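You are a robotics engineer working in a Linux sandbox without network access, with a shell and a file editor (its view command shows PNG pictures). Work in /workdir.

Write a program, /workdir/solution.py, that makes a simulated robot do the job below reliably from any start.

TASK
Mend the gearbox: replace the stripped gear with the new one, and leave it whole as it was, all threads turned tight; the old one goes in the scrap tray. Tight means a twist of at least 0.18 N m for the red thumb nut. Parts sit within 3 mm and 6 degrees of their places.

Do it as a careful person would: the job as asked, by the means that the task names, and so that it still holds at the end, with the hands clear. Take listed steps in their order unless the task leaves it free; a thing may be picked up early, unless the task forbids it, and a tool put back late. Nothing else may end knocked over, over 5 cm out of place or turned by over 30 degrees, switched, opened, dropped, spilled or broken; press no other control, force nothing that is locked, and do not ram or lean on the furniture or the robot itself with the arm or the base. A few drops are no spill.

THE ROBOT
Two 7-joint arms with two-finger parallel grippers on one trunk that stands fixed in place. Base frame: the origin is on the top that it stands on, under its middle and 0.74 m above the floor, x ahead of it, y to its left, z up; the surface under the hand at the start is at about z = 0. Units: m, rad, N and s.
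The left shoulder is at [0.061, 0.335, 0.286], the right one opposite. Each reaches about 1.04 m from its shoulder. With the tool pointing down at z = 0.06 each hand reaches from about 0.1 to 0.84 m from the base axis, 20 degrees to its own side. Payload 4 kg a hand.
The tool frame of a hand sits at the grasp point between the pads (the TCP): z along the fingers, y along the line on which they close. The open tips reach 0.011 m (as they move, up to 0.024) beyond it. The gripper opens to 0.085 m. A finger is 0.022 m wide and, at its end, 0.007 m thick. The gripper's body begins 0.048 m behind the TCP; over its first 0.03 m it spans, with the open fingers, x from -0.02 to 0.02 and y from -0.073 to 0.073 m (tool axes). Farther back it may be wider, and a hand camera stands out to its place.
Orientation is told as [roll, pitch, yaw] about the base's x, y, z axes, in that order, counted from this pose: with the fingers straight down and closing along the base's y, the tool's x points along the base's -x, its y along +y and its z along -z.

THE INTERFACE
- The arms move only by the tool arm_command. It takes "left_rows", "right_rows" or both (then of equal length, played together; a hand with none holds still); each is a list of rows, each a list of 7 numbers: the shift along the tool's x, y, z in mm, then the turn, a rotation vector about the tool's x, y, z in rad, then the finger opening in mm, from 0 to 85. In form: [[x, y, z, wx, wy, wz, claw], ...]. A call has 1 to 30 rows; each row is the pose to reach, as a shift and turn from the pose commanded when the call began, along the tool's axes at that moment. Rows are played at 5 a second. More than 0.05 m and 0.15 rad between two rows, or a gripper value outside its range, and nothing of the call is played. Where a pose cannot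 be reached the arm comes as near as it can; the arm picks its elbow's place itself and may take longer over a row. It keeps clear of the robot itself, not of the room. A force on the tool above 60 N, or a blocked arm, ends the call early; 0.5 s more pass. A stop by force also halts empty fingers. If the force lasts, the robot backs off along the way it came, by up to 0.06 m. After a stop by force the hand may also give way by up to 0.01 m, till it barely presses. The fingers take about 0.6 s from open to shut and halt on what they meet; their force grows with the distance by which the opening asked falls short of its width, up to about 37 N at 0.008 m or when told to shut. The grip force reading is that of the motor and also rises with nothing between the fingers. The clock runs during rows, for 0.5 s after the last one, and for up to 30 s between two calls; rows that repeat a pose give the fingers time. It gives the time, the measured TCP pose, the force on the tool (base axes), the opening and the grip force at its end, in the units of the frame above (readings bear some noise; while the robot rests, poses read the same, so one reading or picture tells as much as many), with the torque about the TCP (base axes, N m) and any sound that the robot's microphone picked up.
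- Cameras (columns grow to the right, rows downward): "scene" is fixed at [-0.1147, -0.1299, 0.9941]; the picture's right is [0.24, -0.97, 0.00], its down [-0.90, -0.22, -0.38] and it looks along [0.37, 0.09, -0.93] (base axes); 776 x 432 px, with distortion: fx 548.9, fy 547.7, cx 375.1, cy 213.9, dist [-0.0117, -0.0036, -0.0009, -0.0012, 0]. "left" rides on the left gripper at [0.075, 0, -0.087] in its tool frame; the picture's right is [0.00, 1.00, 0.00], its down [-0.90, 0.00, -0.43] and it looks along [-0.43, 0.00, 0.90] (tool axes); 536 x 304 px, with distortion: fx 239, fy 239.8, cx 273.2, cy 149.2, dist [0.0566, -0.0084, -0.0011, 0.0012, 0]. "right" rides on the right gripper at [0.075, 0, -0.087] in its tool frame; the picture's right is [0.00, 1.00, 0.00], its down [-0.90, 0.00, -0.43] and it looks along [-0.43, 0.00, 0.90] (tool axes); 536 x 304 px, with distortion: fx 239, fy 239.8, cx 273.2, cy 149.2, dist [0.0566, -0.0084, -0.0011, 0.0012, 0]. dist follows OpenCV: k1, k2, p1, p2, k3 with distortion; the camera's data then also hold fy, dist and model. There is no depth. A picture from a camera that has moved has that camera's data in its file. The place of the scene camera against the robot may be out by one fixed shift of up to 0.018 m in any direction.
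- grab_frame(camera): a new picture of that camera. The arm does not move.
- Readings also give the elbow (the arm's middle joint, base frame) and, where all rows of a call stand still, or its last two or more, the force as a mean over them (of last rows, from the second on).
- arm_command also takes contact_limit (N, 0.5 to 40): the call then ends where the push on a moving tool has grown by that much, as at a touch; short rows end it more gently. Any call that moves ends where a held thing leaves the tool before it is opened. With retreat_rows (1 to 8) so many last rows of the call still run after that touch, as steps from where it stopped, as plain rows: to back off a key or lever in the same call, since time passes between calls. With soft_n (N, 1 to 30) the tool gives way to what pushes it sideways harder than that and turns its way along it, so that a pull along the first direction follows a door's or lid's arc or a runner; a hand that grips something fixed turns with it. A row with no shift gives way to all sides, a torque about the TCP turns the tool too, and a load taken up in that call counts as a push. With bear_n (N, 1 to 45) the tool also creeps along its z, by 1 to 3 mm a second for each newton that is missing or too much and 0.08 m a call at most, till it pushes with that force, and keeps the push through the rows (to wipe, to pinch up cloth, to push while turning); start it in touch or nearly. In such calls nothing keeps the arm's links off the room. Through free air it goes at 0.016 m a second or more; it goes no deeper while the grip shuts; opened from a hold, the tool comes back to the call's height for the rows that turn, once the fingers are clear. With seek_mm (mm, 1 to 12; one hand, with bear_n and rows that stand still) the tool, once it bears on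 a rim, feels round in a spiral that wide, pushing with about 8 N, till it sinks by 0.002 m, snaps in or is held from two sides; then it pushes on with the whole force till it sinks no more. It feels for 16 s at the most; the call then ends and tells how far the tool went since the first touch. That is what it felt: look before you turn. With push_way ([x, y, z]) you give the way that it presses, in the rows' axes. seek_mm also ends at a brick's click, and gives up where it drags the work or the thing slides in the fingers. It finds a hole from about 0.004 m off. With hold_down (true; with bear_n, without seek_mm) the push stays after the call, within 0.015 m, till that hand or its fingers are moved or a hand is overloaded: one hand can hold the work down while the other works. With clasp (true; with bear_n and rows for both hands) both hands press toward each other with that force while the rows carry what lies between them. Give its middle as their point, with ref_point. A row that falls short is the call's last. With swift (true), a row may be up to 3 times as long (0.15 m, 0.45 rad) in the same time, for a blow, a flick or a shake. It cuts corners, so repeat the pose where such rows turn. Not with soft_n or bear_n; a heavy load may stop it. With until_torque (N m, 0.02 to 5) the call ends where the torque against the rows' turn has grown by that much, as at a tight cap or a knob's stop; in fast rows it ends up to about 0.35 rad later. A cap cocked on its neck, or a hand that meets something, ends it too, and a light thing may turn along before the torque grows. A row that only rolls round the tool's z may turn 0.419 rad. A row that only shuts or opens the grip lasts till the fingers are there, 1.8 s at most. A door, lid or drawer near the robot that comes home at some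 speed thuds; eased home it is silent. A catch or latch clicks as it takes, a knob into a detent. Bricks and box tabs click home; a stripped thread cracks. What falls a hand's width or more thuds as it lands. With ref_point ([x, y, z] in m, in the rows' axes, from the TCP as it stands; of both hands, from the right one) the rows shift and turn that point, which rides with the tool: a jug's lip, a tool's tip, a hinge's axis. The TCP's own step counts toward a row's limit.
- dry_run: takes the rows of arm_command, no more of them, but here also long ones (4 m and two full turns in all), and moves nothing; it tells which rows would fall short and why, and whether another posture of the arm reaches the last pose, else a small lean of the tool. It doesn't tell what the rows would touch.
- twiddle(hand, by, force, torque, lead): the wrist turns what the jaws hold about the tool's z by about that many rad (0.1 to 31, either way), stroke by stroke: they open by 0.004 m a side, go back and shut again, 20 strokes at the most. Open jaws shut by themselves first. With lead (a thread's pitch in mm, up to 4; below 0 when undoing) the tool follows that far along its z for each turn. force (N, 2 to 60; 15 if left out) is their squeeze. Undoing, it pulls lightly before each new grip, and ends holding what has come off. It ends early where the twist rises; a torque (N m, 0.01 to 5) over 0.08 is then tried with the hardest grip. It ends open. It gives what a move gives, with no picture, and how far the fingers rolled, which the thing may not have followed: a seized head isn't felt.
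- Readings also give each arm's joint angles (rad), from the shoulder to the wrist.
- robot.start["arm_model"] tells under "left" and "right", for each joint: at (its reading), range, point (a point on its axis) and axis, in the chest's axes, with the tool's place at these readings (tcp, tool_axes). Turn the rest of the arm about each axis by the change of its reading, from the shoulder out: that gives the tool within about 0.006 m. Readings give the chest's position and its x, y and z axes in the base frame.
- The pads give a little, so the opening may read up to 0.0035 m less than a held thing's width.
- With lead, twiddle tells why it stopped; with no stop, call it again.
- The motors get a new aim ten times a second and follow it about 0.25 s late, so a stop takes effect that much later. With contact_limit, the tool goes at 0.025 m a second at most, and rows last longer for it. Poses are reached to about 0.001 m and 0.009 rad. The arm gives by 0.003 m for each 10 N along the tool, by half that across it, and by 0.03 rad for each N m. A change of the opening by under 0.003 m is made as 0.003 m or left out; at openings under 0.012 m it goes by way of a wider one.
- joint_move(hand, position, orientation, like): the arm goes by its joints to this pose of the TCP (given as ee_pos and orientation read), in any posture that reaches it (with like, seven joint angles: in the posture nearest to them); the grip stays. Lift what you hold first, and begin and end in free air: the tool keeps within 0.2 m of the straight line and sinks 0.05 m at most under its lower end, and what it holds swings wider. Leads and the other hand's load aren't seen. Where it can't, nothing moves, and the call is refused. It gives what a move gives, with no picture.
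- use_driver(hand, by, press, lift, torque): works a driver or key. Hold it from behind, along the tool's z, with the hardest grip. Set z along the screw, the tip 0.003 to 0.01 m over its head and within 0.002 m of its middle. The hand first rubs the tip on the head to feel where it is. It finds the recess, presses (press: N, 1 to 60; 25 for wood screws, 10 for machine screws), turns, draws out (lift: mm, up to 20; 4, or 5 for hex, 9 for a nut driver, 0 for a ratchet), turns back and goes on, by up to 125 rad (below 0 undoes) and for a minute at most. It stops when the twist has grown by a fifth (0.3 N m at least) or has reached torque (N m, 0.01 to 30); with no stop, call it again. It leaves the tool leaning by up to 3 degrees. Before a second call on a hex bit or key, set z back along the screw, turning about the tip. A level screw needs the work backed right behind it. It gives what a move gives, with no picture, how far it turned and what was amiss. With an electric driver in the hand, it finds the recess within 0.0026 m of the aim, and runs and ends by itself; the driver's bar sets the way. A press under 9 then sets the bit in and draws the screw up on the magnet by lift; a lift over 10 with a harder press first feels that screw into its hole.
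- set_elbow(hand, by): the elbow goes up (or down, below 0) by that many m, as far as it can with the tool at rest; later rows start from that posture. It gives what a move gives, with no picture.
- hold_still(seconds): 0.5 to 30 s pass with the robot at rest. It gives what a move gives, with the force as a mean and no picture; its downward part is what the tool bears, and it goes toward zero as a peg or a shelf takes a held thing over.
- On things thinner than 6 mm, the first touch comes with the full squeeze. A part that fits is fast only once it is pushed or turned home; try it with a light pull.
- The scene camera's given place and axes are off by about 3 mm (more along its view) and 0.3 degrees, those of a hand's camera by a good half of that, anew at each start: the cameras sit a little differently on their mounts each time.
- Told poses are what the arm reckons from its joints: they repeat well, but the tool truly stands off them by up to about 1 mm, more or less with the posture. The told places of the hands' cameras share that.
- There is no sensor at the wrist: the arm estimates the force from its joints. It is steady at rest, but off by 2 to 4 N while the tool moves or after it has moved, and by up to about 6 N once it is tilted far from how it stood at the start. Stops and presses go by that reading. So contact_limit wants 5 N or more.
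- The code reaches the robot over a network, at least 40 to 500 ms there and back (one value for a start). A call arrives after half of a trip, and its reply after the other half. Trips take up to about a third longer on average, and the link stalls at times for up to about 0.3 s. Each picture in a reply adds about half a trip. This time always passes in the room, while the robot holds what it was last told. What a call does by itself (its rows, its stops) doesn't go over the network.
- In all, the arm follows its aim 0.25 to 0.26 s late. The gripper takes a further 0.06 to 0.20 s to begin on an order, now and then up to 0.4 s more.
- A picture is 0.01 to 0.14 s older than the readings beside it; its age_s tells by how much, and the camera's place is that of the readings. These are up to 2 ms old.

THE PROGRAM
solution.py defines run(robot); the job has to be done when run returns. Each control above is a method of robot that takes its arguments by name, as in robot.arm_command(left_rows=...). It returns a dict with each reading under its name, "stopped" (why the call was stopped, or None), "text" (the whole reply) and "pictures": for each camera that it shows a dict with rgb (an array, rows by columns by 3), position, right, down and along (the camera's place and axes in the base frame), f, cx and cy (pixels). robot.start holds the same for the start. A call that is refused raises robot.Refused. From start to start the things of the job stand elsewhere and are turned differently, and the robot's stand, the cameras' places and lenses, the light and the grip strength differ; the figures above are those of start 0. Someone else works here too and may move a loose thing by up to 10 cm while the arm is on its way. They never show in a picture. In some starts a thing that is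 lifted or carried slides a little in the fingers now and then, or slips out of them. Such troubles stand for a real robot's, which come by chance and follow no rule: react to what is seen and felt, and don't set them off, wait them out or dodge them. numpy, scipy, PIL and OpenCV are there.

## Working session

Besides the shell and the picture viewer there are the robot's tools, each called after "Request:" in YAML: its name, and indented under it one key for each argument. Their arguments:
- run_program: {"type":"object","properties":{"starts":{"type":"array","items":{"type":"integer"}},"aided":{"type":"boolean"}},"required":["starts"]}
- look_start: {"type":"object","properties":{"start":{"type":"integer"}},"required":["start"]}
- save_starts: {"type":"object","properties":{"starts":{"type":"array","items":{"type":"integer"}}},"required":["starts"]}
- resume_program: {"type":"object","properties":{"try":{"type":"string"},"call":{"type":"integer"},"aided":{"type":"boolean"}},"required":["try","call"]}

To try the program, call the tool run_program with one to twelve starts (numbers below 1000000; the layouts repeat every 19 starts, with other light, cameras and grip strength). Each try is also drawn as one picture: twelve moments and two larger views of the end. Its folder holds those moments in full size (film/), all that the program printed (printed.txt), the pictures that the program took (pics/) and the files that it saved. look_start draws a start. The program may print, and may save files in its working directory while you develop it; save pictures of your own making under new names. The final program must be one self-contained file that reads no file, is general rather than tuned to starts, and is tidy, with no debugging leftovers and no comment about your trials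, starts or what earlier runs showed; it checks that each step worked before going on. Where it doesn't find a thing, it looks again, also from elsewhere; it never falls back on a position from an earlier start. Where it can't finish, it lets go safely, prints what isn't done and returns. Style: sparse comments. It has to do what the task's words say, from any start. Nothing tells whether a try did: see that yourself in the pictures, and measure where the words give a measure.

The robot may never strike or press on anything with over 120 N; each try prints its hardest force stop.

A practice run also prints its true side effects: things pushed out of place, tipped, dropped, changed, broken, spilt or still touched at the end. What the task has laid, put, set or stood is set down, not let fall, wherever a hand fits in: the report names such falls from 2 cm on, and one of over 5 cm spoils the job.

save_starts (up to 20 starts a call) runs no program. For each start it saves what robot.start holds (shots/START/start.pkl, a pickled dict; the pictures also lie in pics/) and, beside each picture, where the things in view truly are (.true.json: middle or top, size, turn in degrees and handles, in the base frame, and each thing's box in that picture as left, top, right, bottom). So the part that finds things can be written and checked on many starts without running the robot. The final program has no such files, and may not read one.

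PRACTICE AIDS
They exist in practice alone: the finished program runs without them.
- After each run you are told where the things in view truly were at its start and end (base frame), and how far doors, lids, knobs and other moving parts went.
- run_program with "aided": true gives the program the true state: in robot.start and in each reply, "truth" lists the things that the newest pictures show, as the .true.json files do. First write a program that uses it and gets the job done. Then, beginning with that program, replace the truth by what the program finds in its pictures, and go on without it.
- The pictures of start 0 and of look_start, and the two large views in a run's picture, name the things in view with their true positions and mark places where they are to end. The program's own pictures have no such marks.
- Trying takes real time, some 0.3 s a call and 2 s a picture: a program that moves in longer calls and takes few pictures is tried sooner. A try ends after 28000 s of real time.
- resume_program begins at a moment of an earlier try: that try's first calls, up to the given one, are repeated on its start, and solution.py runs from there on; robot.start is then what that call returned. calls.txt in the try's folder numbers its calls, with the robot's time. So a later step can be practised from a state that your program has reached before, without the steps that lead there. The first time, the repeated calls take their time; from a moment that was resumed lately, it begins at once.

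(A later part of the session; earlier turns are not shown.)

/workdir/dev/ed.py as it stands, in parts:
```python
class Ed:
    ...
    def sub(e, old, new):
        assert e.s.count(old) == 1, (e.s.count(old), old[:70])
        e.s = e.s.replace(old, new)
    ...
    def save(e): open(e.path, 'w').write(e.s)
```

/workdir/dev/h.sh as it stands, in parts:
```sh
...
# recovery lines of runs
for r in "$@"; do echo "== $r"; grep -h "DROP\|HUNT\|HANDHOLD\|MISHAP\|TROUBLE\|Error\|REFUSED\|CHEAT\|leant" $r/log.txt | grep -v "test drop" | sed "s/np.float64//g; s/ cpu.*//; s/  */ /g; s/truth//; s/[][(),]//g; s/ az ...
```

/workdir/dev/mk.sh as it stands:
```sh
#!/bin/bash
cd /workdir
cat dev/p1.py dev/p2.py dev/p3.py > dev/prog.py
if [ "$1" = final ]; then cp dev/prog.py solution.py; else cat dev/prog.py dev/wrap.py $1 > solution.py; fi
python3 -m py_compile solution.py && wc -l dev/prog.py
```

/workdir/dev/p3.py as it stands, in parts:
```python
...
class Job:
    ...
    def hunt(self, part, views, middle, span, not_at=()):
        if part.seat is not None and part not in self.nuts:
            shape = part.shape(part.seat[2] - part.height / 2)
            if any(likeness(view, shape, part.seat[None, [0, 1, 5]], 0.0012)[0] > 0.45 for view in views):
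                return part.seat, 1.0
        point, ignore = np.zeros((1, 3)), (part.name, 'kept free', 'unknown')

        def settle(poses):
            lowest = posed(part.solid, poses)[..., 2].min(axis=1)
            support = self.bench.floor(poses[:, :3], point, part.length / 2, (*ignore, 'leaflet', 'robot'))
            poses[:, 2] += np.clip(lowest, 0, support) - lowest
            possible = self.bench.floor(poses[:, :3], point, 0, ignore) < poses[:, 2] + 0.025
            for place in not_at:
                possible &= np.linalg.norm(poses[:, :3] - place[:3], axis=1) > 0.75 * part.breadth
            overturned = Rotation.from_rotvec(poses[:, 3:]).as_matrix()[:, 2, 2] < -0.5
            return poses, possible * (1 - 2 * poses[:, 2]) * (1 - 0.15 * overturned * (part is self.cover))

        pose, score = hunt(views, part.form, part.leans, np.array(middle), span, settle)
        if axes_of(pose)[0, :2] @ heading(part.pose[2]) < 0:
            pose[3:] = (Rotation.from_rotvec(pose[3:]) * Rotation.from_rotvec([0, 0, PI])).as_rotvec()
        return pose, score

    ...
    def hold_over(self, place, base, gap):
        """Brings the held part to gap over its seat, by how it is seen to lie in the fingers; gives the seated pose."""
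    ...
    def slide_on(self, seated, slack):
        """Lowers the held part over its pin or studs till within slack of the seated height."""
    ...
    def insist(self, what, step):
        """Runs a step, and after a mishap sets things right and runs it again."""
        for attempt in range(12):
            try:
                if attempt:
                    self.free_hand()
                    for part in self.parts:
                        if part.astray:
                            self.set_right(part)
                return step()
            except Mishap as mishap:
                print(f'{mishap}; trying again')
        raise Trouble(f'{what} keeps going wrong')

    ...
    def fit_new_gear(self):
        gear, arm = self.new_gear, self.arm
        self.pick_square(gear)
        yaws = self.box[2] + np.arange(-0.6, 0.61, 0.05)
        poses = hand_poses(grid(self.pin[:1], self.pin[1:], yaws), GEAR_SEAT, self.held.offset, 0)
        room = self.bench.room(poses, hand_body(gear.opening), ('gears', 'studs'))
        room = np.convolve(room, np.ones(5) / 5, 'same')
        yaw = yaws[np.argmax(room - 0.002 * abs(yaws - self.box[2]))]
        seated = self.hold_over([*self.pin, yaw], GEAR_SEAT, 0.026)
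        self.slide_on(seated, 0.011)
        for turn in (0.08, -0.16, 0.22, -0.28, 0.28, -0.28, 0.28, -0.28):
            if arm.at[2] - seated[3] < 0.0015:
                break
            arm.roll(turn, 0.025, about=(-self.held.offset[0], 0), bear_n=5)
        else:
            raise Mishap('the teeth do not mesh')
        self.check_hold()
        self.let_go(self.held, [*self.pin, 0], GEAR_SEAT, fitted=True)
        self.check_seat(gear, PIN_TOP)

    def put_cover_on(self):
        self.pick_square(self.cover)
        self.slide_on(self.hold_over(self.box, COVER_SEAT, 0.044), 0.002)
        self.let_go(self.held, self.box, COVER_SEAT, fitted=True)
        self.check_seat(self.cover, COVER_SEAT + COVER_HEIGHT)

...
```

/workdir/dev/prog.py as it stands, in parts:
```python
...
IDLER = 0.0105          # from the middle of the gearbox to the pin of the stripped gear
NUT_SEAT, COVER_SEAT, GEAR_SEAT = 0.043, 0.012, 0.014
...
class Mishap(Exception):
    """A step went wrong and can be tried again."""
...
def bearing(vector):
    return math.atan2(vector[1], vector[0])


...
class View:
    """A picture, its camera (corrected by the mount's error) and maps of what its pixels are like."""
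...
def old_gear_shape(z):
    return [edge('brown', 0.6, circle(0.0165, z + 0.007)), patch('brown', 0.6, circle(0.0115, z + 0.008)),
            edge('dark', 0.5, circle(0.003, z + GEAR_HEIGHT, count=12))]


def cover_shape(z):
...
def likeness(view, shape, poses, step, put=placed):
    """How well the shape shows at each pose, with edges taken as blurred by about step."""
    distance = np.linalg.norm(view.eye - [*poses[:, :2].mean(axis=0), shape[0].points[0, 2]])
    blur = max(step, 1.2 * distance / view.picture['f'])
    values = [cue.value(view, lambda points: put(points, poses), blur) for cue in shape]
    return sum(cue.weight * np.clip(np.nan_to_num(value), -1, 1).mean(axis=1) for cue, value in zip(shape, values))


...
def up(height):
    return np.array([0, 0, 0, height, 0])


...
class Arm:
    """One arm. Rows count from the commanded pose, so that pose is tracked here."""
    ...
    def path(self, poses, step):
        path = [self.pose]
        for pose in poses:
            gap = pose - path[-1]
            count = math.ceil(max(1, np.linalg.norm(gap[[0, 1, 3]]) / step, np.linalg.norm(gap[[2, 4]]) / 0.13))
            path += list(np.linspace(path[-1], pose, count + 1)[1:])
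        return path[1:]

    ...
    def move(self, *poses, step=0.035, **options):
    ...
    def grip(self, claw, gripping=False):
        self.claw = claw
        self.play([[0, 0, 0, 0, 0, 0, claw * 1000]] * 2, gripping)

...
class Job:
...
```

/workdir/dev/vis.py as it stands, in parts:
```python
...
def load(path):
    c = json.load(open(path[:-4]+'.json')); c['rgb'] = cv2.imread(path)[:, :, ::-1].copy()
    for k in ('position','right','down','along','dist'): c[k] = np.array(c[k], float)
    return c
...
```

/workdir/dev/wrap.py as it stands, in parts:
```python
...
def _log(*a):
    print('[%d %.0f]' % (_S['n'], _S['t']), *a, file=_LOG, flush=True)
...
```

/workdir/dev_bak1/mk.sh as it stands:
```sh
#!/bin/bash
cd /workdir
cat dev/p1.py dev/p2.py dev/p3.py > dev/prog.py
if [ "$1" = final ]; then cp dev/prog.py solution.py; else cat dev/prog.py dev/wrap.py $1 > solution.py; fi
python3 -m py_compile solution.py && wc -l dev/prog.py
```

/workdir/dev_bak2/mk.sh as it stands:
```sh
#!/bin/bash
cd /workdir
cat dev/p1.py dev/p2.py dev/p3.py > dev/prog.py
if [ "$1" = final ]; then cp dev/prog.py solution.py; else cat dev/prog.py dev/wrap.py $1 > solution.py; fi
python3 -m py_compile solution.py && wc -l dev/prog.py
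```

View /workdir/runs/046_start12/film.png

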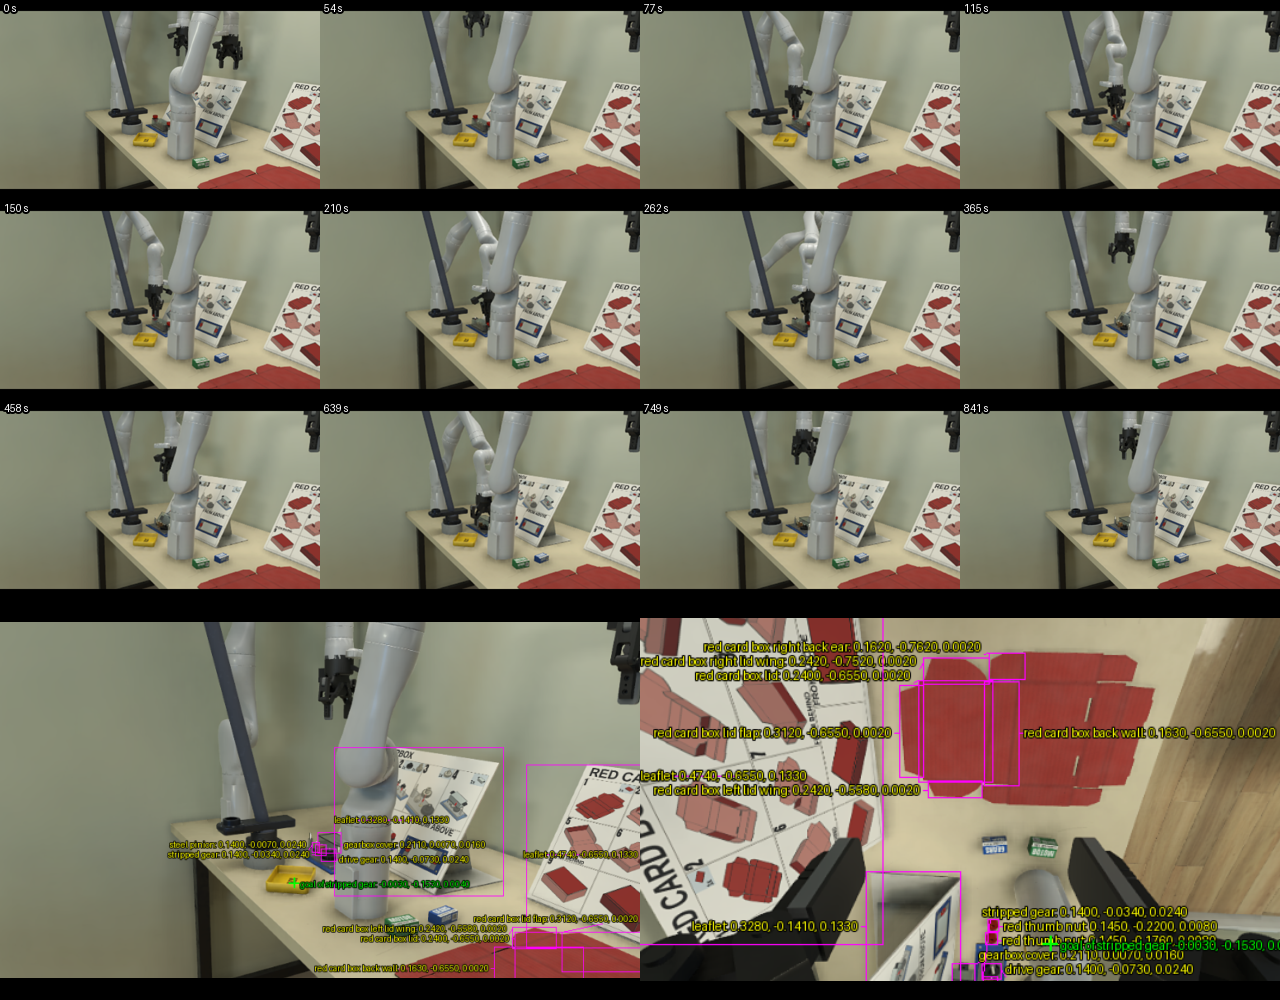

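```bash
cd /workdir; awk -F'[][ ]' '$2>=246 && $2<=380' runs/046_start8/log.txt | sed 's/np.float64//g' | cut -c1-250
```

```text
[246 505] let_go new gear [(0.13973507069140106), (-0.034599546596884766), 0] 0.014 -> None [('new gea', [0.14, -0.034, 0.024], -118.0, 0), ('gearbox', [0.206, 0.094, 0.016], -60.0, 0), ('red thu', [0.219, -0.04, 0.008], -79.0, 0), ('red thu', [0.22,
[249 511]   cmd {'contact_limit': 6} [0.1395, -0.0346, 0.0619] 2.07 f [0.4, 1.1, 0.6] tz 0.11 w 0.0 stopped in row 10 (left hand): the force on the tool changed by as much as was asked; the commanded pose now lies on the row's lin
[249 511] lower 0.0605 -> 0.0013999999999999985  cpu 0.0
[252 517] travel [0.205  0.095  2.0944 0.0755 0.    ] top 0.099 elbow [0.107, 0.1741, 0.6742] j [-0.358, 0.407, 0.414]
[253 517]   fit dark z 0.0310 [0.2055 0.0946 2.0953] score 1.31 moved [ 0.5 -0.4] [('gearbox', [-0.5, 0.6], 0.016, -60.0, 0)]
[255 522]   cmd {'contact_limit': 10} [0.2051, 0.0946, 0.0304] 2.096 f [0.4, 1.8, 0.0] tz 0.2 w 0.0699 
[255 522] lower 0.0305 -> -9.99999999999994e-05  cpu 0.0
[256 524] pick cover -> None (array([0.2054, 0.0944, 2.0958, 0.0305, 0.    ]), 0.0548) cpu 1.0
[257 527]   cmd {} [0.2052, 0.095, 0.0846] 2.096 f [1.8, -0.2, 0.4] tz 0.03 w 0.0381 stopped in row 6 (left hand): the held thing left the tool; the commanded pose is now the measured one
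[257 527] MISHAP the cover slipped out
[258 530] ELBOW [0.0639, 0.3699, 0.7052] [0.2048, 0.0956, 0.3296] [0.003, 0.003, 2.096]
[264 536] HUNT wide cover [0.2034 0.0942 0.0157] lean 0 az -55 score 1.09 truth [([0.203, 0.094, 0.016], -69.0, 0)] err [ 0.4  0.2 -0.3] cpu 6.5
[267 551] travel [0.2034 0.0942 0.5079 0.1341 0.    ] top 0.330 elbow [0.0961, 0.2459, 0.697] j [-0.093, 0.637, 1.726]
[270 556] travel [0.2034 0.0942 2.1079 0.1341 0.    ] top 0.134 elbow [0.0731, 0.2311, 0.6949] j [-0.211, 0.651, 0.265]
[273 561] travel [0.2034 0.0942 3.7079 0.1341 0.    ] top 0.134 elbow [0.0309, 0.199, 0.6852] j [-0.419, 0.707, -1.079]
[274 561] HUNT near cover [0.2036 0.0939 0.0164] lean 2 az -159 score 0.94 truth [([0.203, 0.094, 0.016], -69.0, 0)] err [ 0.6 -0.1  0.4] cpu 3.7
[274 561] set_right cover -> None  cpu 10.8
[276 571] travel [0.2036 0.0939 1.941  0.0755 0.    ] top 0.134 elbow [0.1179, 0.18, 0.675] j [-0.267, 0.398, 0.471]
[277 571]   fit dark z 0.0310 [0.203  0.094  1.9391] score 1.28 moved [-0.6  0.1] [('gearbox', [0.0, 0.0], 0.016, -69.0, 0)]
[279 576]   cmd {'contact_limit': 10} [0.2031, 0.0941, 0.0303] 1.938 f [1.2, 1.3, 1.1] tz 0.17 w 0.0705 
[279 576] lower 0.0305 -> -0.0001999999999999988  cpu 0.0
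[280 579] pick cover -> None (array([0.2031, 0.094 , 1.939 , 0.0305, 0.    ]), 0.0551) cpu 0.6
[283 586]   cmd {'contact_limit': 10} [0.1398, -0.045, 0.0921] 1.569 f [0.2, 1.9, -1.1] tz 0.17 w 0.0548 
[283 586] lower 0.0925 -> -0.0003999999999999976  cpu 0.0
[283 586] travel [ 0.1397 -0.0451  1.5704  0.0925  0.    ] top 0.107 elbow [0.0741, 0.129, 0.6551] j [-0.194, 0.639, 0.408]
[284 586]   fit dark z 0.0926 [ 0.1405 -0.0452  1.569 ] score 0.33 moved [ 0.7 -0.2] [('gearbox', [0.5, -0.2], 0.071, -90.0, 0)]
[285 588] hold_over [ 0.1397 -0.0451  1.5704] 0.012 0.044 -> [ 0.1397 -0.0449  1.5704  0.0425  0.    ] [-0.0002  0.     -0.0305] cpu 0.3
[286 592]   cmd {'contact_limit': 8} [0.1403, -0.0452, 0.0491] 1.571 f [0.8, 0.4, 0.7] tz 0.22 w 0.0548 stopped in row 16 (left hand): the force on the tool changed by as much as was asked; the commanded pose now lies on the row's lin
[287 593]   cmd {'contact_limit': 8} [0.1399, -0.045, 0.0491] 1.571 f [2.0, 0.6, 0.8] tz 0.12 w 0.0548 stopped in row 3 (left hand): the force on the tool changed by as much as was asked; the commanded pose now lies on the row's line
[287 593] lower 0.042499999999999996 -> 0.006600000000000002  cpu 0.0
[288 610]   cmd {'bear_n': 8, 'seek_mm': 3} [0.14, -0.046, 0.0482] 1.555 f [-4.2, 10.6, 9.2] tz 0.73 w 0.0551 the left tool went since the first touch: [0.0, -0.0007, -0.001]
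[288 610] MISHAP the cover does not go on
[289 612] MISHAP the hand did not get where it was sent
[290 614] MISHAP the hand did not get where it was sent
[292 616] free_place cover -> [0.205  0.095  2.0944]  cpu 0.3
[293 620] travel [0.2049 0.0952 2.0944 0.0852 0.    ] top 0.107 elbow [0.1092, 0.1891, 0.6791] j [-0.258, 0.44, 0.312]
[294 625]   cmd {'contact_limit': 6} [0.2045, 0.095, 0.0362] 2.092 f [1.9, 0.7, -0.4] tz 0.22 w 0.0551 stopped in row 19 (left hand): the force on the tool changed by as much as was asked; the commanded pose now lies on the row's lin
[295 626]   cmd {'contact_limit': 6} [0.2046, 0.0951, 0.0361] 2.092 f [1.5, 0.1, 0.2] tz 0.11 w 0.0551 stopped in row 2 (left hand): the force on the tool changed by as much as was asked; the commanded pose now lies on the row's line
[295 626] lower 0.0305 -> 0.005600000000000001  cpu 0.0
[295 626] MISHAP something is in the way of the cover
[297 628] free_place cover -> [0.295  0.185  2.8798]  cpu 0.4
[300 637] travel [0.2948 0.1851 2.8798 0.0852 0.    ] top 0.174 elbow [0.1539, 0.2021, 0.6759] j [-0.415, 0.478, 0.166]
[301 642]   cmd {'contact_limit': 6} [0.2947, 0.1849, 0.0363] 2.88 f [2.1, 0.7, 1.1] tz 0.2 w 0.0551 stopped in row 19 (left hand): the force on the tool changed by as much as was asked; the commanded pose now lies on the row's lin
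[302 643]   cmd {'contact_limit': 6} [0.2948, 0.1848, 0.0361] 2.882 f [3.0, 1.0, 5.9] tz 0.1 w 0.0551 stopped in row 2 (left hand): the force on the tool changed by as much as was asked; the commanded pose now lies on the row's line
[302 643] lower 0.0305 -> 0.005600000000000001  cpu 0.0
[305 646] let_go cover [0.295  0.185  2.8798] 0.0 -> None [('gearbox', [0.295, 0.185, 0.016], -15.0, 0), ('red thu', [0.219, -0.04, 0.008], -79.0, 0), ('red thu', [0.22, -0.084, 0.008], -82.0, 0), ('strippe', [0.157, -0.22, 0.014], -112.0, 0)] cpu 0.
[305 646] put_down [0.295  0.185  2.8798] 0.0 -> None  cpu 0.3
[307 652] travel [0.295  0.185  0.9735 0.1337 0.    ] top 0.134 elbow [0.1393, 0.2841, 0.6969] j [-0.019, 0.637, 1.642]
[310 657] travel [0.295  0.185  2.5735 0.1337 0.    ] top 0.134 elbow [0.126, 0.26, 0.696] j [-0.148, 0.644, 0.195]
[313 662] travel [0.295  0.185  4.1735 0.1337 0.    ] top 0.134 elbow [0.109, 0.2289, 0.692] j [-0.288, 0.67, -1.239]
[314 662] HUNT near cover [0.2942 0.1845 0.0163] lean 2 az 74 score 0.92 truth [([0.295, 0.185, 0.016], -15.0, 0)] err [-0.8 -0.5  0.3] cpu 3.9
[314 662] set_right cover -> None  cpu 4.1
[316 671] travel [0.2942 0.1845 2.8834 0.0755 0.    ] top 0.134 elbow [0.1779, 0.221, 0.6749] j [-0.278, 0.41, 0.007]
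[317 671]   fit dark z 0.0310 [0.2942 0.1847 2.8843] score 1.10 moved [0.  0.1] [('gearbox', [-0.8, -0.3], 0.016, -15.0, 0)]
[319 677]   cmd {'contact_limit': 10} [0.2939, 0.1847, 0.03] 2.881 f [2.3, 0.4, -2.3] tz 0.11 w 0.0699 
[319 677] lower 0.0305 -> -0.0005000000000000004  cpu 0.0
[320 678] pick cover -> None (array([0.2942, 0.1847, 2.8822, 0.0304, 0.    ]), 0.0548) cpu 0.6
[324 693]   cmd {'contact_limit': 10} [0.1402, -0.0456, 0.0925] 1.573 f [2.5, 1.9, -0.7] tz 0.17 w 0.0548 
[324 693] lower 0.0925 -> 0.0  cpu 0.0
[324 693] travel [ 0.1397 -0.0451  1.5704  0.0925  0.    ] top 0.174 elbow [0.1161, 0.139, 0.657] j [0.047, 0.623, 0.168]
[325 693]   fit dark z 0.0930 [ 0.1408 -0.0457  1.573 ] score 0.40 moved [ 0.6 -0.1] [('gearbox', [0.8, 0.3], 0.074, -90.0, 0)]
[326 694] hold_over [ 0.1397 -0.0451  1.5704] 0.012 0.044 -> [ 0.1397 -0.045   1.5704  0.0425  0.    ] [-0.0001  0.     -0.0305] cpu 0.3
[327 699]   cmd {'contact_limit': 8} [0.1401, -0.0455, 0.047] 1.573 f [1.0, 1.6, 4.5] tz 0.07 w 0.0548 stopped in row 16 (left hand): the force on the tool changed by as much as was asked; the commanded pose now lies on the row's lin
[328 700]   cmd {'contact_limit': 8} [0.1401, -0.0457, 0.047] 1.574 f [0.1, 0.8, -0.3] tz 0.04 w 0.0548 stopped in row 3 (left hand): the force on the tool changed by as much as was asked; the commanded pose now lies on the row's line
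[328 700] lower 0.042499999999999996 -> 0.004500000000000004  cpu 0.0
[329 718]   cmd {'bear_n': 8, 'seek_mm': 3} [0.1403, -0.0451, 0.0456] 1.602 f [-11.1, 2.1, 5.8] tz -0.85 w 0.0551 the left tool went since the first touch: [0.0001, 0.0007, -0.001]
[329 718] MISHAP the cover does not go on
[330 719] MISHAP the hand did not get where it was sent
[331 721] MISHAP the hand did not get where it was sent
[333 723] free_place cover -> [0.205  0.095  2.0944]  cpu 0.4
[335 728] travel [0.205  0.0951 2.0944 0.0852 0.    ] top 0.107 elbow [0.1371, 0.2059, 0.6811] j [-0.026, 0.431, 0.063]
[336 733]   cmd {'contact_limit': 6} [0.2047, 0.0942, 0.0338] 2.089 f [0.2, 0.8, -0.7] tz 0.08 w 0.0551 stopped in row 20 (left hand): the force on the tool changed by as much as was asked; the commanded pose now lies on the row's lin
[337 735]   cmd {'contact_limit': 6} [0.2048, 0.0944, 0.0337] 2.089 f [-1.0, 0.3, 0.1] tz 0.17 w 0.0551 stopped in row 3 (left hand): the force on the tool changed by as much as was asked; the commanded pose now lies on the row's line
[337 735] lower 0.0305 -> 0.0032000000000000015  cpu 0.0
[340 738] let_go cover [0.205  0.095  2.0944] 0.0 -> None [('new gea', [0.14, -0.034, 0.024], -118.0, 0), ('gearbox', [0.205, 0.094, 0.016], -61.0, 0), ('red thu', [0.219, -0.04, 0.008], -79.0, 0), ('red thu', [0.22, -0.084, 0.008], -82.0, 0), ('stri
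[340 738] put_down [0.205  0.095  2.0944] 0.0 -> None  cpu 0.3
[343 744] travel [0.205  0.095  0.5143 0.1337 0.    ] top 0.134 elbow [0.1601, 0.2821, 0.6917] j [0.265, 0.646, 1.318]
[346 750] travel [0.205  0.095  2.1143 0.1337 0.    ] top 0.134 elbow [0.13, 0.2669, 0.6961] j [0.087, 0.63, -0.08]
[349 755] travel [0.205  0.095  3.7143 0.1337 0.    ] top 0.134 elbow [0.108, 0.2529, 0.6969] j [-0.026, 0.634, -1.553]
[350 755] HUNT near cover [0.2038 0.0938 0.0181] lean 5 az 30 score 0.89 truth [([0.205, 0.094, 0.016], -61.0, 0)] err [-1.2 -0.2  2.1] cpu 4.8
[350 755] set_right cover -> None  cpu 5.0
[352 766] travel [0.2038 0.0938 2.0808 0.0755 0.    ] top 0.134 elbow [0.184, 0.2198, 0.6731] j [0.344, 0.41, -0.323]
[353 766]   fit dark z 0.0310 [0.2047 0.0943 2.0817] score 1.28 moved [0.8 0.4] [('gearbox', [-0.3, 0.3], 0.016, -61.0, 0)]
[355 771]   cmd {'contact_limit': 10} [0.2048, 0.0943, 0.0305] 2.082 f [2.0, 1.5, -0.1] tz 0.22 w 0.0699 
[355 771] lower 0.0305 -> 0.0  cpu 0.0
[356 774] pick cover -> None (array([0.2046, 0.0944, 2.0819, 0.0305, 0.    ]), 0.0548) cpu 0.7
[359 781]   cmd {'contact_limit': 10} [0.1397, -0.0446, 0.0923] 1.565 f [1.4, 0.6, 0.1] tz 0.11 w 0.0548 
[359 781] lower 0.0925 -> -0.00020000000000000573  cpu 0.0
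[359 781] travel [ 0.1397 -0.0451  1.5704  0.0925  0.    ] top 0.107 elbow [0.183, 0.149, 0.646] j [0.412, 0.675, -0.185]
[360 781]   fit dark z 0.0928 [ 0.1393 -0.0452  1.565 ] score 0.77 moved [-0.4 -0.6] [('gearbox', [-0.7, -0.2], 0.078, -90.0, 0)]
[361 782] hold_over [ 0.1397 -0.0451  1.5704] 0.012 0.044 -> [ 0.1397 -0.0445  1.5704  0.0425  0.    ] [-0.0006  0.     -0.0305] cpu 0.3
[362 787]   cmd {'contact_limit': 8} [0.1397, -0.0448, 0.0426] 1.565 f [-0.7, 2.2, 0.9] tz 0.13 w 0.0548 stopped in row 16 (left hand): the force on the tool changed by as much as was asked; the commanded pose now lies on the row's lin
[362 787] lower 0.042499999999999996 -> 0.00010000000000000286  cpu 0.0
[362 787] slide_on [ 0.1397 -0.0445  1.5704  0.0425  0.    ] 0.002 -> None  cpu 0.0
[365 790] let_go cover [ 0.1397 -0.0451  1.5704] 0.012 -> None [('new gea', [0.14, -0.034, 0.024], -118.0, 0), ('gearbox', [0.14, -0.045, 0.028], -90.0, 0), ('red thu', [0.219, -0.04, 0.008], -79.0, 0), ('red thu', [0.22, -0.084, 0.008], -82.0, 0), (
[368 796]   cmd {'contact_limit': 6} [0.1396, -0.0447, 0.0669] 1.565 f [0.5, 0.9, 1.1] tz 0.25 w 0.0 stopped in row 5 (left hand): the force on the tool changed by as much as was asked; the commanded pose now lies on the row's line
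[368 796] lower 0.067 -> -0.00010000000000000286  cpu 0.0
[371 800] travel [ 0.22   -0.04    1.9741  0.0728  0.    ] top 0.082 elbow [0.2121, 0.1481, 0.6341] j [0.339, 0.639, -0.314]
[372 800]   fit red z 0.0150 [ 0.2192 -0.04    2.0944] score 0.76 moved [-0.8  0. ] [('red thu', [0.2, 0.0], 0.008, -79.0, 0)]
[374 806]   cmd {'contact_limit': 10} [0.2189, -0.0396, 0.0278] 1.974 f [0.4, -0.2, 1.0] tz 0.16 w 0.0381 
[374 806] lower 0.0278 -> 0.0  cpu 0.0
[375 807] pick first nut -> None (array([ 0.219 , -0.0398,  1.9744,  0.0279,  0.    ]), 0.0251) cpu 0.4
[378 814]   cmd {'contact_limit': 10} [0.1397, 0.0225, 0.0902] 2.62 f [1.0, 0.4, 1.3] tz 0.2 w 0.0251 
[378 814] lower 0.09079999999999999 -> -0.0005999999999999894  cpu 0.0
[378 814] travel [0.1398 0.0228 2.6209 0.0908 0.    ] top 0.097 elbow [0.1309, 0.179, 0.6719] j [0.162, 0.524, -0.962]
[379 814]   fit red z 0.0774 [0.1393 0.0221 2.62  ] score 0.56 moved [-0.4 -0.4] [('red thu', [-0.7, 0.1], 0.07, -43.0, 0)]
[380 815] hold_over [0.1398 0.0228 2.6209] 0.048999999999999995 0.008 -> [0.1399 0.0227 2.6209 0.0768 0.    ] [ 0.0001  0.     -0.0278] cpu 0.2
```

```bash
cd /workdir; cat > dev/t19.py <<'E'
import sys,glob,pickle; sys.path.insert(0,'dev')
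from prog import *
np.set_printoptions(suppress=True,precision=2,linewidth=200)
for f in sorted(glob.glob('runs/0[34]*/hunt*.pkl')):
    d=pickle.load(open(f,'rb'))
    if d['part'] not in('cover','stripped gear') or not d['truth']: continue
    st=np.array([o.mean(axis=0) for o,h in d['blocks']['studs']]); mid=st.mean(axis=0); yaw=bearing(st[0]-st[1])
    tr=np.array(d['truth'][0][0])
    if d['part']=='cover': seat=np.array([*mid,yaw]); shape=cover_shape(COVER_SEAT); z=0.0275
    else: seat=np.array([mid[0],mid[1]+IDLER,0]); shape=old_gear_shape(GEAR_SEAT); z=0.024
    on=np.linalg.norm(tr-[*seat[:2],z])<0.004
    s=[]
    for p,m in d['views']:
        v=View(p,d['mount'],d['tint']); v.mask[m]=np.nan
        s.append(likeness(v,shape,seat[None],0.0012)[0])
    s=np.sort(s)[::-1]
    if on or (len(s) and s[0]>0.3): print(f[5:],d['part'][:5],'ON ' if on else 'off','wide' if np.max(d['span'])>0.1 else 'near',s,d['truth'][0])
E
python3 dev/t19.py
```

```text
030_start2/hunt14.pkl cover ON  wide [0.5  0.43 0.12] ([0.19, -0.096, 0.028], -90.0, 0)
030_start2/hunt15.pkl cover ON  near [0.67 0.64 0.55] ([0.19, -0.096, 0.028], -90.0, 0)
030_start2/hunt16.pkl cover ON  wide [0.5  0.43 0.12] ([0.19, -0.096, 0.028], -90.0, 0)
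030_start2/hunt17.pkl cover ON  near [0.69 0.56 0.49] ([0.19, -0.096, 0.028], -90.0, 0)
030_start2/hunt18.pkl cover ON  wide [0.82 0.79 0.67 0.5  0.43 0.19 0.12 0.  ] ([0.19, -0.096, 0.028], -90.0, 0)
030_start2/hunt19.pkl cover ON  near [0.82 0.69 0.43] ([0.19, -0.096, 0.028], -90.0, 0)
030_start2/hunt20.pkl cover ON  wide [0.82 0.79 0.67 0.5  0.43 0.19 0.12 0.  ] ([0.19, -0.096, 0.028], -90.0, 0)
030_start2/hunt21.pkl cover ON  near [0.71 0.58 0.52] ([0.19, -0.096, 0.028], -90.0, 0)
033_start9/hunt01.pkl cover off wide [ 0.31  0.11 -0.02] ([0.204, -0.2, 0.016], -108.0, 0)
038_start12/hunt08.pkl cover off near [0.36 0.24 0.13] ([0.156, -0.047, 0.032], -91.0, 14)
038_start12/hunt15.pkl cover off wide [0.32 0.19 0.05] ([0.155, -0.048, 0.032], -91.0, 13)
038_start12/hunt17.pkl cover off wide [0.32 0.19 0.05] ([0.155, -0.048, 0.032], -91.0, 13)
038_start12/hunt20.pkl cover off wide [0.33 0.17 0.03] ([0.155, -0.048, 0.032], -91.0, 13)
038_start12/hunt22.pkl cover off wide [0.33 0.17 0.03] ([0.155, -0.048, 0.032], -91.0, 13)
038_start12/hunt23.pkl cover off near [0.36 0.25 0.16] ([0.155, -0.048, 0.032], -91.0, 13)
038_start18/hunt01.pkl cover ON  wide [0.73 0.35 0.25] ([0.19, -0.045, 0.028], -90.0, 0)
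038_start18/hunt02.pkl cover ON  near [0.85 0.76 0.54] ([0.19, -0.045, 0.028], -90.0, 0)
038_start18/hunt03.pkl cover ON  wide [0.73 0.35 0.25] ([0.19, -0.045, 0.028], -90.0, 0)
038_start18/hunt04.pkl cover ON  near [0.85 0.58 0.57] ([0.19, -0.045, 0.028], -90.0, 0)
038_start18/hunt05.pkl cover ON  wide [0.91 0.73 0.66 0.64 0.35 0.29 0.25 0.13] ([0.19, -0.045, 0.028], -90.0, 0)
038_start18/hunt06.pkl cover ON  near [0.85 0.52 0.31] ([0.19, -0.045, 0.028], -90.0, 0)
038_start18/hunt07.pkl cover ON  wide [0.91 0.73 0.66 0.64 0.35 0.29 0.25 0.13] ([0.19, -0.045, 0.028], -90.0, 0)
038_start18/hunt08.pkl cover ON  near [0.94 0.52 0.  ] ([0.19, -0.045, 0.028], -90.0, 0)
038_start7/hunt09.pkl cover off near [0.31 0.18 0.08] ([0.175, -0.203, 0.016], -15.0, 0)
039_start11/hunt04.pkl cover ON  wide [0.63 0.62 0.27] ([0.14, -0.045, 0.028], -90.0, 0)
039_start11/hunt05.pkl cover ON  near [0.67 0.66 0.59] ([0.14, -0.045, 0.028], -90.0, 0)
039_start8/hunt03.pkl cover ON  wide [0.69 0.67 0.25] ([0.14, -0.044, 0.028], -90.0, 0)
039_start8/hunt04.pkl cover ON  near [0.73 0.73 0.72] ([0.14, -0.044, 0.028], -90.0, 0)
041_start11/hunt09.pkl strip ON  wide [ 0.88  0.81 -0.22] ([0.14, -0.034, 0.024], -89.0, 0)
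041_start11/hunt10.pkl strip ON  near [0.76 0.71 0.56] ([0.14, -0.034, 0.024], -89.0, 0)
041_start11/hunt11.pkl strip ON  near [0.79 0.75 0.51] ([0.14, -0.034, 0.024], -89.0, 0)
041_start11/hunt12.pkl strip ON  near [0.71 0.71 0.51] ([0.14, -0.034, 0.024], -89.0, 0)
041_start14/hunt04.pkl cover ON  wide [0.73 0.52 0.14] ([0.19, -0.095, 0.028], -90.0, 0)
041_start14/hunt05.pkl cover ON  near [0.87 0.82 0.77] ([0.19, -0.095, 0.028], -90.0, 0)
041_start14/hunt07.pkl strip ON  wide [0.83 0.42 0.  ] ([0.19, -0.084, 0.024], -90.0, 0)
041_start14/hunt08.pkl strip ON  near [0.73 0.63 0.33] ([0.19, -0.084, 0.024], -90.0, 0)
041_start14/hunt09.pkl strip ON  near [0.71 0.6  0.37] ([0.19, -0.084, 0.024], -90.0, 0)
041_start14/hunt10.pkl strip ON  near [0.74 0.68 0.33] ([0.19, -0.084, 0.024], -90.0, 0)
041_start14/hunt11.pkl strip ON  near [0.79 0.6  0.39] ([0.19, -0.084, 0.024], -88.0, 0)
041_start2/hunt06.pkl strip ON  wide [0.85 0.23 0.  ] ([0.19, -0.085, 0.024], -90.0, 0)
041_start2/hunt07.pkl strip ON  near [0.76 0.62 0.41] ([0.19, -0.085, 0.024], -90.0, 0)
041_start6/hunt01.pkl strip ON  wide [ 0.   -0.03 -0.05] ([0.19, -0.084, 0.024], -90.0, 0)
041_start6/hunt02.pkl strip ON  near [ 0.2  -0.01 -0.07] ([0.19, -0.084, 0.024], -90.0, 0)
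042_start11/hunt03.pkl cover ON  wide [0.68 0.62 0.27] ([0.139, -0.045, 0.028], -90.0, 0)
042_start11/hunt04.pkl cover ON  near [0.64 0.6  0.59] ([0.139, -0.045, 0.028], -90.0, 0)
042_start11/hunt05.pkl cover ON  wide [0.7  0.67 0.25] ([0.14, -0.045, 0.028], -90.0, 0)
042_start11/hunt06.pkl cover ON  near [0.72 0.65 0.64] ([0.14, -0.045, 0.028], -90.0, 0)
042_start11/hunt07.pkl cover ON  wide [0.7  0.67 0.23] ([0.141, -0.044, 0.028], -90.0, 0)
042_start11/hunt08.pkl cover ON  near [0.77 0.68 0.61] ([0.141, -0.044, 0.028], -90.0, 0)
042_start18/hunt03.pkl strip ON  wide [ 0.77  0.67 -0.23] ([0.19, -0.035, 0.024], -90.0, 0)
042_start18/hunt04.pkl strip ON  near [0.73 0.62 0.23] ([0.19, -0.035, 0.024], -90.0, 0)
042_start18/hunt05.pkl strip ON  wide [ 0.83  0.68 -0.23] ([0.19, -0.035, 0.024], -90.0, 0)
042_start18/hunt06.pkl strip ON  near [0.72 0.7  0.29] ([0.19, -0.035, 0.024], -90.0, 0)
042_start5/hunt01.pkl cover ON  wide [0.74 0.53 0.27] ([0.14, -0.045, 0.028], -90.0, 0)
042_start5/hunt02.pkl cover ON  near [0.67 0.66 0.62] ([0.14, -0.045, 0.028], -90.0, 0)
042_start7/hunt01.pkl cover ON  wide [0.69 0.5  0.18] ([0.14, -0.045, 0.028], -90.0, 0)
042_start7/hunt02.pkl cover ON  near [0.85 0.74 0.58] ([0.14, -0.045, 0.028], -90.0, 0)
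042_start7/hunt03.pkl cover ON  wide [0.64 0.59 0.18] ([0.14, -0.045, 0.028], -90.0, 0)
042_start7/hunt04.pkl cover ON  near [0.89 0.8  0.63] ([0.14, -0.045, 0.028], -90.0, 0)
042_start7/hunt05.pkl strip ON  wide [ 0.85  0.81 -0.26] ([0.14, -0.035, 0.024], -91.0, 0)
042_start7/hunt06.pkl strip ON  near [0.77 0.73 0.57] ([0.14, -0.035, 0.024], -91.0, 0)
042_start7/hunt07.pkl strip ON  wide [ 0.87  0.81 -0.27] ([0.14, -0.035, 0.024], -88.0, 0)
042_start7/hunt08.pkl strip ON  near [0.74 0.7  0.56] ([0.14, -0.035, 0.024], -88.0, 0)
046_start1/hunt06.pkl cover ON  wide [0.72 0.5  0.15] ([0.19, -0.095, 0.028], -90.0, 0)
046_start1/hunt07.pkl cover ON  near [0.82 0.82 0.69] ([0.19, -0.095, 0.028], -90.0, 0)
046_start12/hunt02.pkl cover off near [0.3  0.18 0.1 ] ([0.198, 0.002, 0.031], -88.0, 126)
046_start12/hunt13.pkl cover off near [0.48 0.25 0.18] ([0.2, 0.001, 0.021], -87.0, 167)
046_start12/hunt18.pkl cover off near [0.31 0.24 0.02] ([0.211, 0.007, 0.016], -92.0, 180)
046_start12/hunt20.pkl cover off near [0.34 0.18 0.17] ([0.211, 0.007, 0.016], -92.0, 180)
```

```bash
cd /workdir; cat dev/ed.py; python3 - <<'E'
import sys; sys.path.insert(0,'dev')
from ed import Ed
e=Ed('dev/p3.py')
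e.sub("""            if any(likeness(view, shape, part.seat[None, [0, 1, 5]], 0.0012)[0] > 0.45 for view in views):
                return part.seat, 1.0
""","""            scores = [likeness(view, shape, part.seat[None, [0, 1, 5]], 0.0012)[0] for view in views]
            if sum(sorted(scores)[-2:]) > 0.85:
                return part.seat, 1.0
""")
e.sub("""        self.slide_on(seated, 0.011)
""","""        self.slide_on(seated, 0.019)
""")
e.sub("""        else:
            raise Mishap('the teeth do not mesh')
""","")
e.sub("self.hold_over(self.box, COVER_SEAT, 0.044), 0.002)","self.hold_over(self.box, COVER_SEAT, 0.044), 0.011)")
e.sub("for attempt in range(12):","for attempt in range(16):")
e.save()
E
dev/mk.sh; grep -h 'slide_on\|seek_mm' runs/04*/log.txt | grep seek | cut -c1-200 | head -20
```

```text
class Ed:
    def __init__(e, path): e.path = path; e.s = open(path).read()
    def sub(e, old, new):
        assert e.s.count(old) == 1, (e.s.count(old), old[:70])
        e.s = e.s.replace(old, new)
    def method(e, name, new):
        s = e.s; a = s.index('    def %s(' % name)
        ends = [i for i in (s.find('\n    def ', a + 5), s.find('\n    # ---- ', a), s.find('\n    @', a), s.find('\n\ndef ', a), s.find('\n\nclass ', a), s.find('\n\n# ----', a)) if i > 0] or [len(s)]
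        e.s = s[:a] + new.strip('\n') + '\n' + s[min(ends):] if new else s[:a] + s[min(ends) + 1:]
    def save(e): open(e.path, 'w').write(e.s)
1543 dev/prog.py
[439 789]   cmd {'bear_n': 8, 'seek_mm': 3} [0.1403, -0.0444, 0.0457] 1.564 f [-0.7, 2.9, 8.5] tz 0.46 w 0.0553 the left tool went since the first touch: [0.0001, 0.0013, -0.0008]
[256 517]   cmd {'bear_n': 8, 'seek_mm': 3} [0.1894, -0.0832, 0.0486] 1.571 f [0.5, -1.1, 0.8] tz 0.03 w 0.0147 the left tool went since the first touch: [-0.0002, 0.0015, -0.014] | stopped in row 3 (
[317 636]   cmd {'bear_n': 8, 'seek_mm': 3} [0.19, -0.0268, 0.0751] 2.709 f [0.1, -1.8, 0.1] tz 0.19 w 0.0253 the left tool went since the first touch: [-0.0007, 0.001, -0.0035] | stopped in row 3 (le
[405 769]   cmd {'bear_n': 8, 'seek_mm': 3} [0.1406, -0.0442, 0.0454] 1.575 f [-12.1, -1.2, 6.9] tz -0.31 w 0.0551 the left tool went since the first touch: [0.0003, 0.0013, -0.001]
[550 890]   cmd {'bear_n': 8, 'seek_mm': 3} [0.1896, -0.0258, 0.0766] 2.723 f [0.4, 2.3, -0.8] tz 0.06 w 0.0254 the left tool went since the first touch: [-0.0006, 0.0014, -0.0027] | stopped in row 3 
[275 604]   cmd {'bear_n': 8, 'seek_mm': 3} [0.1912, 0.0232, 0.0758] 2.759 f [-1.2, -0.3, 0.5] tz 0.22 w 0.0251 the left tool went since the first touch: [0.0, 0.0002, -0.0004] | stopped in row 3 (lef
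[288 610]   cmd {'bear_n': 8, 'seek_mm': 3} [0.14, -0.046, 0.0482] 1.555 f [-4.2, 10.6, 9.2] tz 0.73 w 0.0551 the left tool went since the first touch: [0.0, -0.0007, -0.001]
[329 718]   cmd {'bear_n': 8, 'seek_mm': 3} [0.1403, -0.0451, 0.0456] 1.602 f [-11.1, 2.1, 5.8] tz -0.85 w 0.0551 the left tool went since the first touch: [0.0001, 0.0007, -0.001]
```

```bash
cd /workdir; cat > /tmp/inj.py <<'E'

_R = {'n': 0, 'cover': 0}
_roll = Arm.roll
def _roll2(self, angle, rate=0.4, lead=0.0, about=(0.0, 0.0), **o):
    if o.get('bear_n') == 5 and _R['n'] < 8:
        _R['n'] += 1; _log('CHEAT no twist'); return True
    return _roll(self, angle, rate, lead, about, **o)
Arm.roll = _roll2
_ps = Job.pick_square
def _ps2(self, part):
    _ps(self, part)
    if part is self.cover and not _R['cover']:
        _R['cover'] = 1; a = self.arm
        a.grip(0.07); a.move(a.pose + up(0.007)); a.grip(0); _log('CHEAT slid cover')
Job.pick_square = _ps2
Job.put_nut_on = lambda s, k: None
E
dev/mk.sh /tmp/inj.py
```

```text
1543 dev/prog.py
```

Request:
run_program:
  starts: [2,7,10]
  aided: true

```text
start 2: the program ran to its end; ended at 593 s after 273 calls; force stops 0; side effects: none; picture: runs/047_start2/film.png
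truly, at the start (base frame, m): steel pinion middle [0.19, -0.057, 0.024], turned -77.0 degrees; drive gear middle [0.19, -0.122, 0.024], turned -84.0 degrees; new gear middle [0.258, -0.114, 0.01], turned -82.0 degrees; gearbox cover middle [0.19, -0.095, 0.028], turned -90.0 degrees; red thumb nut middle [0.19, -0.027, 0.05], turned -90.0 degrees; red thumb nut middle [0.19, -0.163, 0.05], turned -90.0 degrees; stripped gear middle [0.19, -0.084, 0.024], turned -90.0 degrees; scrap tray top [0.205, -0.268, 0.004], turned -3.0 degrees; leaflet middle [0.425, -0.182, 0.133], turned -100.0 degrees; leaflet middle [0.524, -0.705, 0.133], turned -90.0 degrees; red card box left lid wing middle [0.292, -0.608, 0.002], turned to 0.0 degrees (shut 90.0, open 0.0); gear pack middle [0.207, -0.49, 0.01], turned 7.0 degrees; red card box lid flap middle [0.362, -0.705, 0.002], turned to 0.0 degrees (shut 90.0, open 0.0); red card box left back ear middle [0.212, -0.598, 0.002], turned to 0.0 degrees (shut 90.0, open 0.0); red card box lid middle [0.29, -0.705, 0.002], turned to -0.0 degrees (shut 90.0, open 0.0); red card box back wall middle [0.213, -0.705, 0.002], turned to -0.0 degrees (shut 90.0, open 0.0)
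truly, at the end (base frame, m): steel pinion middle [0.19, -0.057, 0.024], turned -77.0 degrees; drive gear middle [0.19, -0.122, 0.024], turned -84.0 degrees; new gear middle [0.19, -0.085, 0.024], turned -109.0 degrees; gearbox cover middle [0.19, -0.096, 0.028], turned -90.0 degrees; red thumb nut middle [0.099, -0.1, 0.008], turned -110.0 degrees; red thumb nut middle [0.099, -0.145, 0.008], turned -109.0 degrees; stripped gear middle [0.207, -0.271, 0.014], turned -77.0 degrees; scrap tray top [0.205, -0.268, 0.004], turned -3.0 degrees; red card box back wall middle [0.213, -0.705, 0.002], turned to -0.0 degrees (shut 90.0, open 0.0); leaflet middle [0.425, -0.182, 0.133], turned -100.0 degrees; red card box lid middle [0.29, -0.705, 0.002], turned to -0.0 degrees (shut 90.0, open 0.0); red card box middle [0.13, -0.705, 0.002], turned -90.0 degrees; red card box left back ear middle [0.212, -0.598, 0.002], turned to 0.0 degrees (shut 90.0, open 0.0); red card box right back ear middle [0.212, -0.812, 0.002], turned to 0.0 degrees (shut 90.0, open 0.0); red card box left lid wing middle [0.292, -0.608, 0.002], turned to 0.0 degrees (shut 90.0, open 0.0); red card box right lid wing middle [0.292, -0.802, 0.002], turned to 0.0 degrees (shut 90.0, open 0.0)
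truly, parts that move: red card box left lid wing turns from 90 (shut) to 0 (open) degrees: 0 at the start, 0 to 0 on the way, 0 at the end; red card box lid flap turns from 90 (shut) to 0 (open) degrees: 0 at the start, 0 to 0 on the way, 0 at the end; red card box left back ear turns from 90 (shut) to 0 (open) degrees: 0 at the start, 0 to 0 on the way, 0 at the end; red card box lid turns from 90 (shut) to 0 (open) degrees: -0 at the start, -0 to -0 on the way, -0 at the end; red card box back wall turns from 90 (shut) to 0 (open) degrees: -0 at the start, -0 to -0 on the way, -0 at the end; red card box right back ear turns from 90 (shut) to 0 (open) degrees: 0 at the start, 0 to 0 on the way, 0 at the end; red card box right lid wing turns from 90 (shut) to 0 (open) degrees: 0 at the start, 0 to 0 on the way, 0 at the end; red card box left side turns from 90 (shut) to 0 (open) degrees: 0 at the start, 0 to 0 on the way, 0 at the end
the cover has slid in the fingers; trying again
something is in the way of the cover; trying again
The gearbox is mended.
elbow y max 0.3421 cpu 19

start 7: the program ran to its end; ended at 592 s after 309 calls; force stops 0; side effects: none; picture: runs/047_start7/film.png
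truly, at the start (base frame, m): steel pinion middle [0.14, -0.007, 0.024], turned -77.0 degrees; drive gear middle [0.14, -0.072, 0.024], turned -84.0 degrees; new gear middle [0.107, 0.109, 0.01], turned 15.0 degrees; gearbox cover middle [0.14, -0.045, 0.028], turned -90.0 degrees; red thumb nut middle [0.14, 0.023, 0.05], turned -90.0 degrees; red thumb nut middle [0.14, -0.113, 0.05], turned -90.0 degrees; stripped gear middle [0.14, -0.034, 0.024], turned -90.0 degrees; scrap tray top [0.029, -0.182, 0.004], turned -103.0 degrees; leaflet middle [0.32, 0.057, 0.133], turned -80.0 degrees
truly, at the end (base frame, m): steel pinion middle [0.14, -0.007, 0.024], turned -77.0 degrees; drive gear middle [0.14, -0.072, 0.024], turned -84.0 degrees; new gear middle [0.14, -0.035, 0.024], turned 43.0 degrees; gearbox cover middle [0.14, -0.045, 0.028], turned -90.0 degrees; red thumb nut middle [0.16, 0.08, 0.008], turned -109.0 degrees; red thumb nut middle [0.295, -0.235, 0.008], turned -83.0 degrees; stripped gear middle [0.03, -0.185, 0.014], turned -166.0 degrees; scrap tray top [0.029, -0.182, 0.004], turned -103.0 degrees; leaflet middle [0.32, 0.057, 0.133], turned -80.0 degrees; red card box lid middle [0.24, -0.655, 0.002], turned to -0.0 degrees (shut 90.0, open 0.0); red card box right lid wing middle [0.242, -0.752, 0.002], turned to 0.0 degrees (shut 90.0, open 0.0); leaflet middle [0.474, -0.655, 0.133], turned -90.0 degrees; red card box back wall middle [0.163, -0.655, 0.002], turned to -0.0 degrees (shut 90.0, open 0.0); red card box right back ear middle [0.162, -0.762, 0.002], turned to 0.0 degrees (shut 90.0, open 0.0); red card box lid flap middle [0.312, -0.655, 0.002], turned to 0.0 degrees (shut 90.0, open 0.0); red card box left lid wing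 middle [0.242, -0.558, 0.002], turned to 0.0 degrees (shut 90.0, open 0.0)
truly, parts that move: red card box lid turns from 90 (shut) to 0 (open) degrees: -0 at the start, -0 to -0 on the way, -0 at the end; red card box lid flap turns from 90 (shut) to 0 (open) degrees: 0 at the start, 0 to 0 on the way, 0 at the end; red card box left lid wing turns from 90 (shut) to 0 (open) degrees: 0 at the start, 0 to 0 on the way, 0 at the end; red card box left back ear turns from 90 (shut) to 0 (open) degrees: 0 at the start, 0 to 0 on the way, 0 at the end; red card box left side turns from 90 (shut) to 0 (open) degrees: 0 at the start, 0 to 0 on the way, 0 at the end; red card box left front ear turns from 90 (shut) to 0 (open) degrees: -0 at the start, -0 to -0 on the way, -0 at the end; red card box right lid wing turns from 90 (shut) to 0 (open) degrees: 0 at the start, 0 to 0 on the way, 0 at the end; red card box back wall turns from 90 (shut) to 0 (open) degrees: -0 at the start, -0 to -0 on the way, -0 at the end
the cover has slid in the fingers; trying again
something is in the way of the cover; trying again
The gearbox is mended.
elbow y max 0.342 cpu 19

start 10: the program ran to its end; ended at 506 s after 292 calls; force stops 0; side effects: none; picture: runs/047_start10/film.png
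truly, at the start (base frame, m): steel pinion middle [0.19, -0.057, 0.024], turned -77.0 degrees; drive gear middle [0.19, -0.122, 0.024], turned -84.0 degrees; new gear middle [0.165, 0.142, 0.01], turned 144.0 degrees; gearbox cover middle [0.19, -0.095, 0.028], turned -90.0 degrees; red thumb nut middle [0.19, -0.027, 0.05], turned -90.0 degrees; red thumb nut middle [0.19, -0.163, 0.05], turned -90.0 degrees; stripped gear middle [0.19, -0.084, 0.024], turned -90.0 degrees; leaflet middle [0.386, -0.194, 0.133], turned -98.0 degrees; scrap tray middle [0.178, -0.291, 0.011], turned -96.0 degrees; gear pack middle [0.207, -0.49, 0.01], turned 7.0 degrees; red card box left lid wing middle [0.292, -0.608, 0.002], turned to 0.0 degrees (shut 90.0, open 0.0); leaflet middle [0.524, -0.705, 0.133], turned -90.0 degrees; motor pack middle [0.112, -0.49, 0.012], turned -6.0 degrees
truly, at the end (base frame, m): steel pinion middle [0.19, -0.057, 0.024], turned -92.0 degrees; drive gear middle [0.19, -0.122, 0.024], turned -91.0 degrees; new gear middle [0.19, -0.084, 0.024], turned 102.0 degrees; gearbox cover middle [0.191, -0.096, 0.028], turned -90.0 degrees; red thumb nut middle [0.1, -0.1, 0.008], turned -111.0 degrees; red thumb nut middle [0.101, -0.145, 0.008], turned -110.0 degrees; stripped gear middle [0.179, -0.291, 0.014], turned -27.0 degrees; scrap tray top [0.178, -0.291, 0.004], turned -96.0 degrees; leaflet middle [0.386, -0.194, 0.133], turned -98.0 degrees; red card box back wall middle [0.213, -0.705, 0.002], turned to -0.0 degrees (shut 90.0, open 0.0); red card box lid middle [0.29, -0.705, 0.002], turned to -0.0 degrees (shut 90.0, open 0.0); red card box middle [0.131, -0.705, 0.002], turned -90.0 degrees; red card box left back ear middle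 [0.212, -0.598, 0.002], turned to 0.0 degrees (shut 90.0, open 0.0); red card box right back ear middle [0.212, -0.812, 0.002], turned to 0.0 degrees (shut 90.0, open 0.0); red card box left lid wing middle [0.292, -0.608, 0.002], turned to 0.0 degrees (shut 90.0, open 0.0); red card box right lid wing middle [0.292, -0.802, 0.002], turned to 0.0 degrees (shut 90.0, open 0.0)
truly, parts that move: red card box left lid wing turns from 90 (shut) to 0 (open) degrees: 0 at the start, 0 to 0 on the way, 0 at the end; red card box lid turns from 90 (shut) to 0 (open) degrees: -0 at the start, -0 to -0 on the way, -0 at the end; red card box lid flap turns from 90 (shut) to 0 (open) degrees: 0 at the start, 0 to 0 on the way, 0 at the end; red card box back wall turns from 90 (shut) to 0 (open) degrees: -0 at the start, -0 to -0 on the way, -0 at the end; red card box left back ear turns from 90 (shut) to 0 (open) degrees: 0 at the start, 0 to 0 on the way, 0 at the end; red card box right back ear turns from 90 (shut) to 0 (open) degrees: 0 at the start, 0 to 0 on the way, 0 at the end; red card box right lid wing turns from 90 (shut) to 0 (open) degrees: 0 at the start, 0 to 0 on the way, 0 at the end
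the new gear stands proud; trying again
The gearbox is mended.
elbow y max 0.342 cpu 12
```

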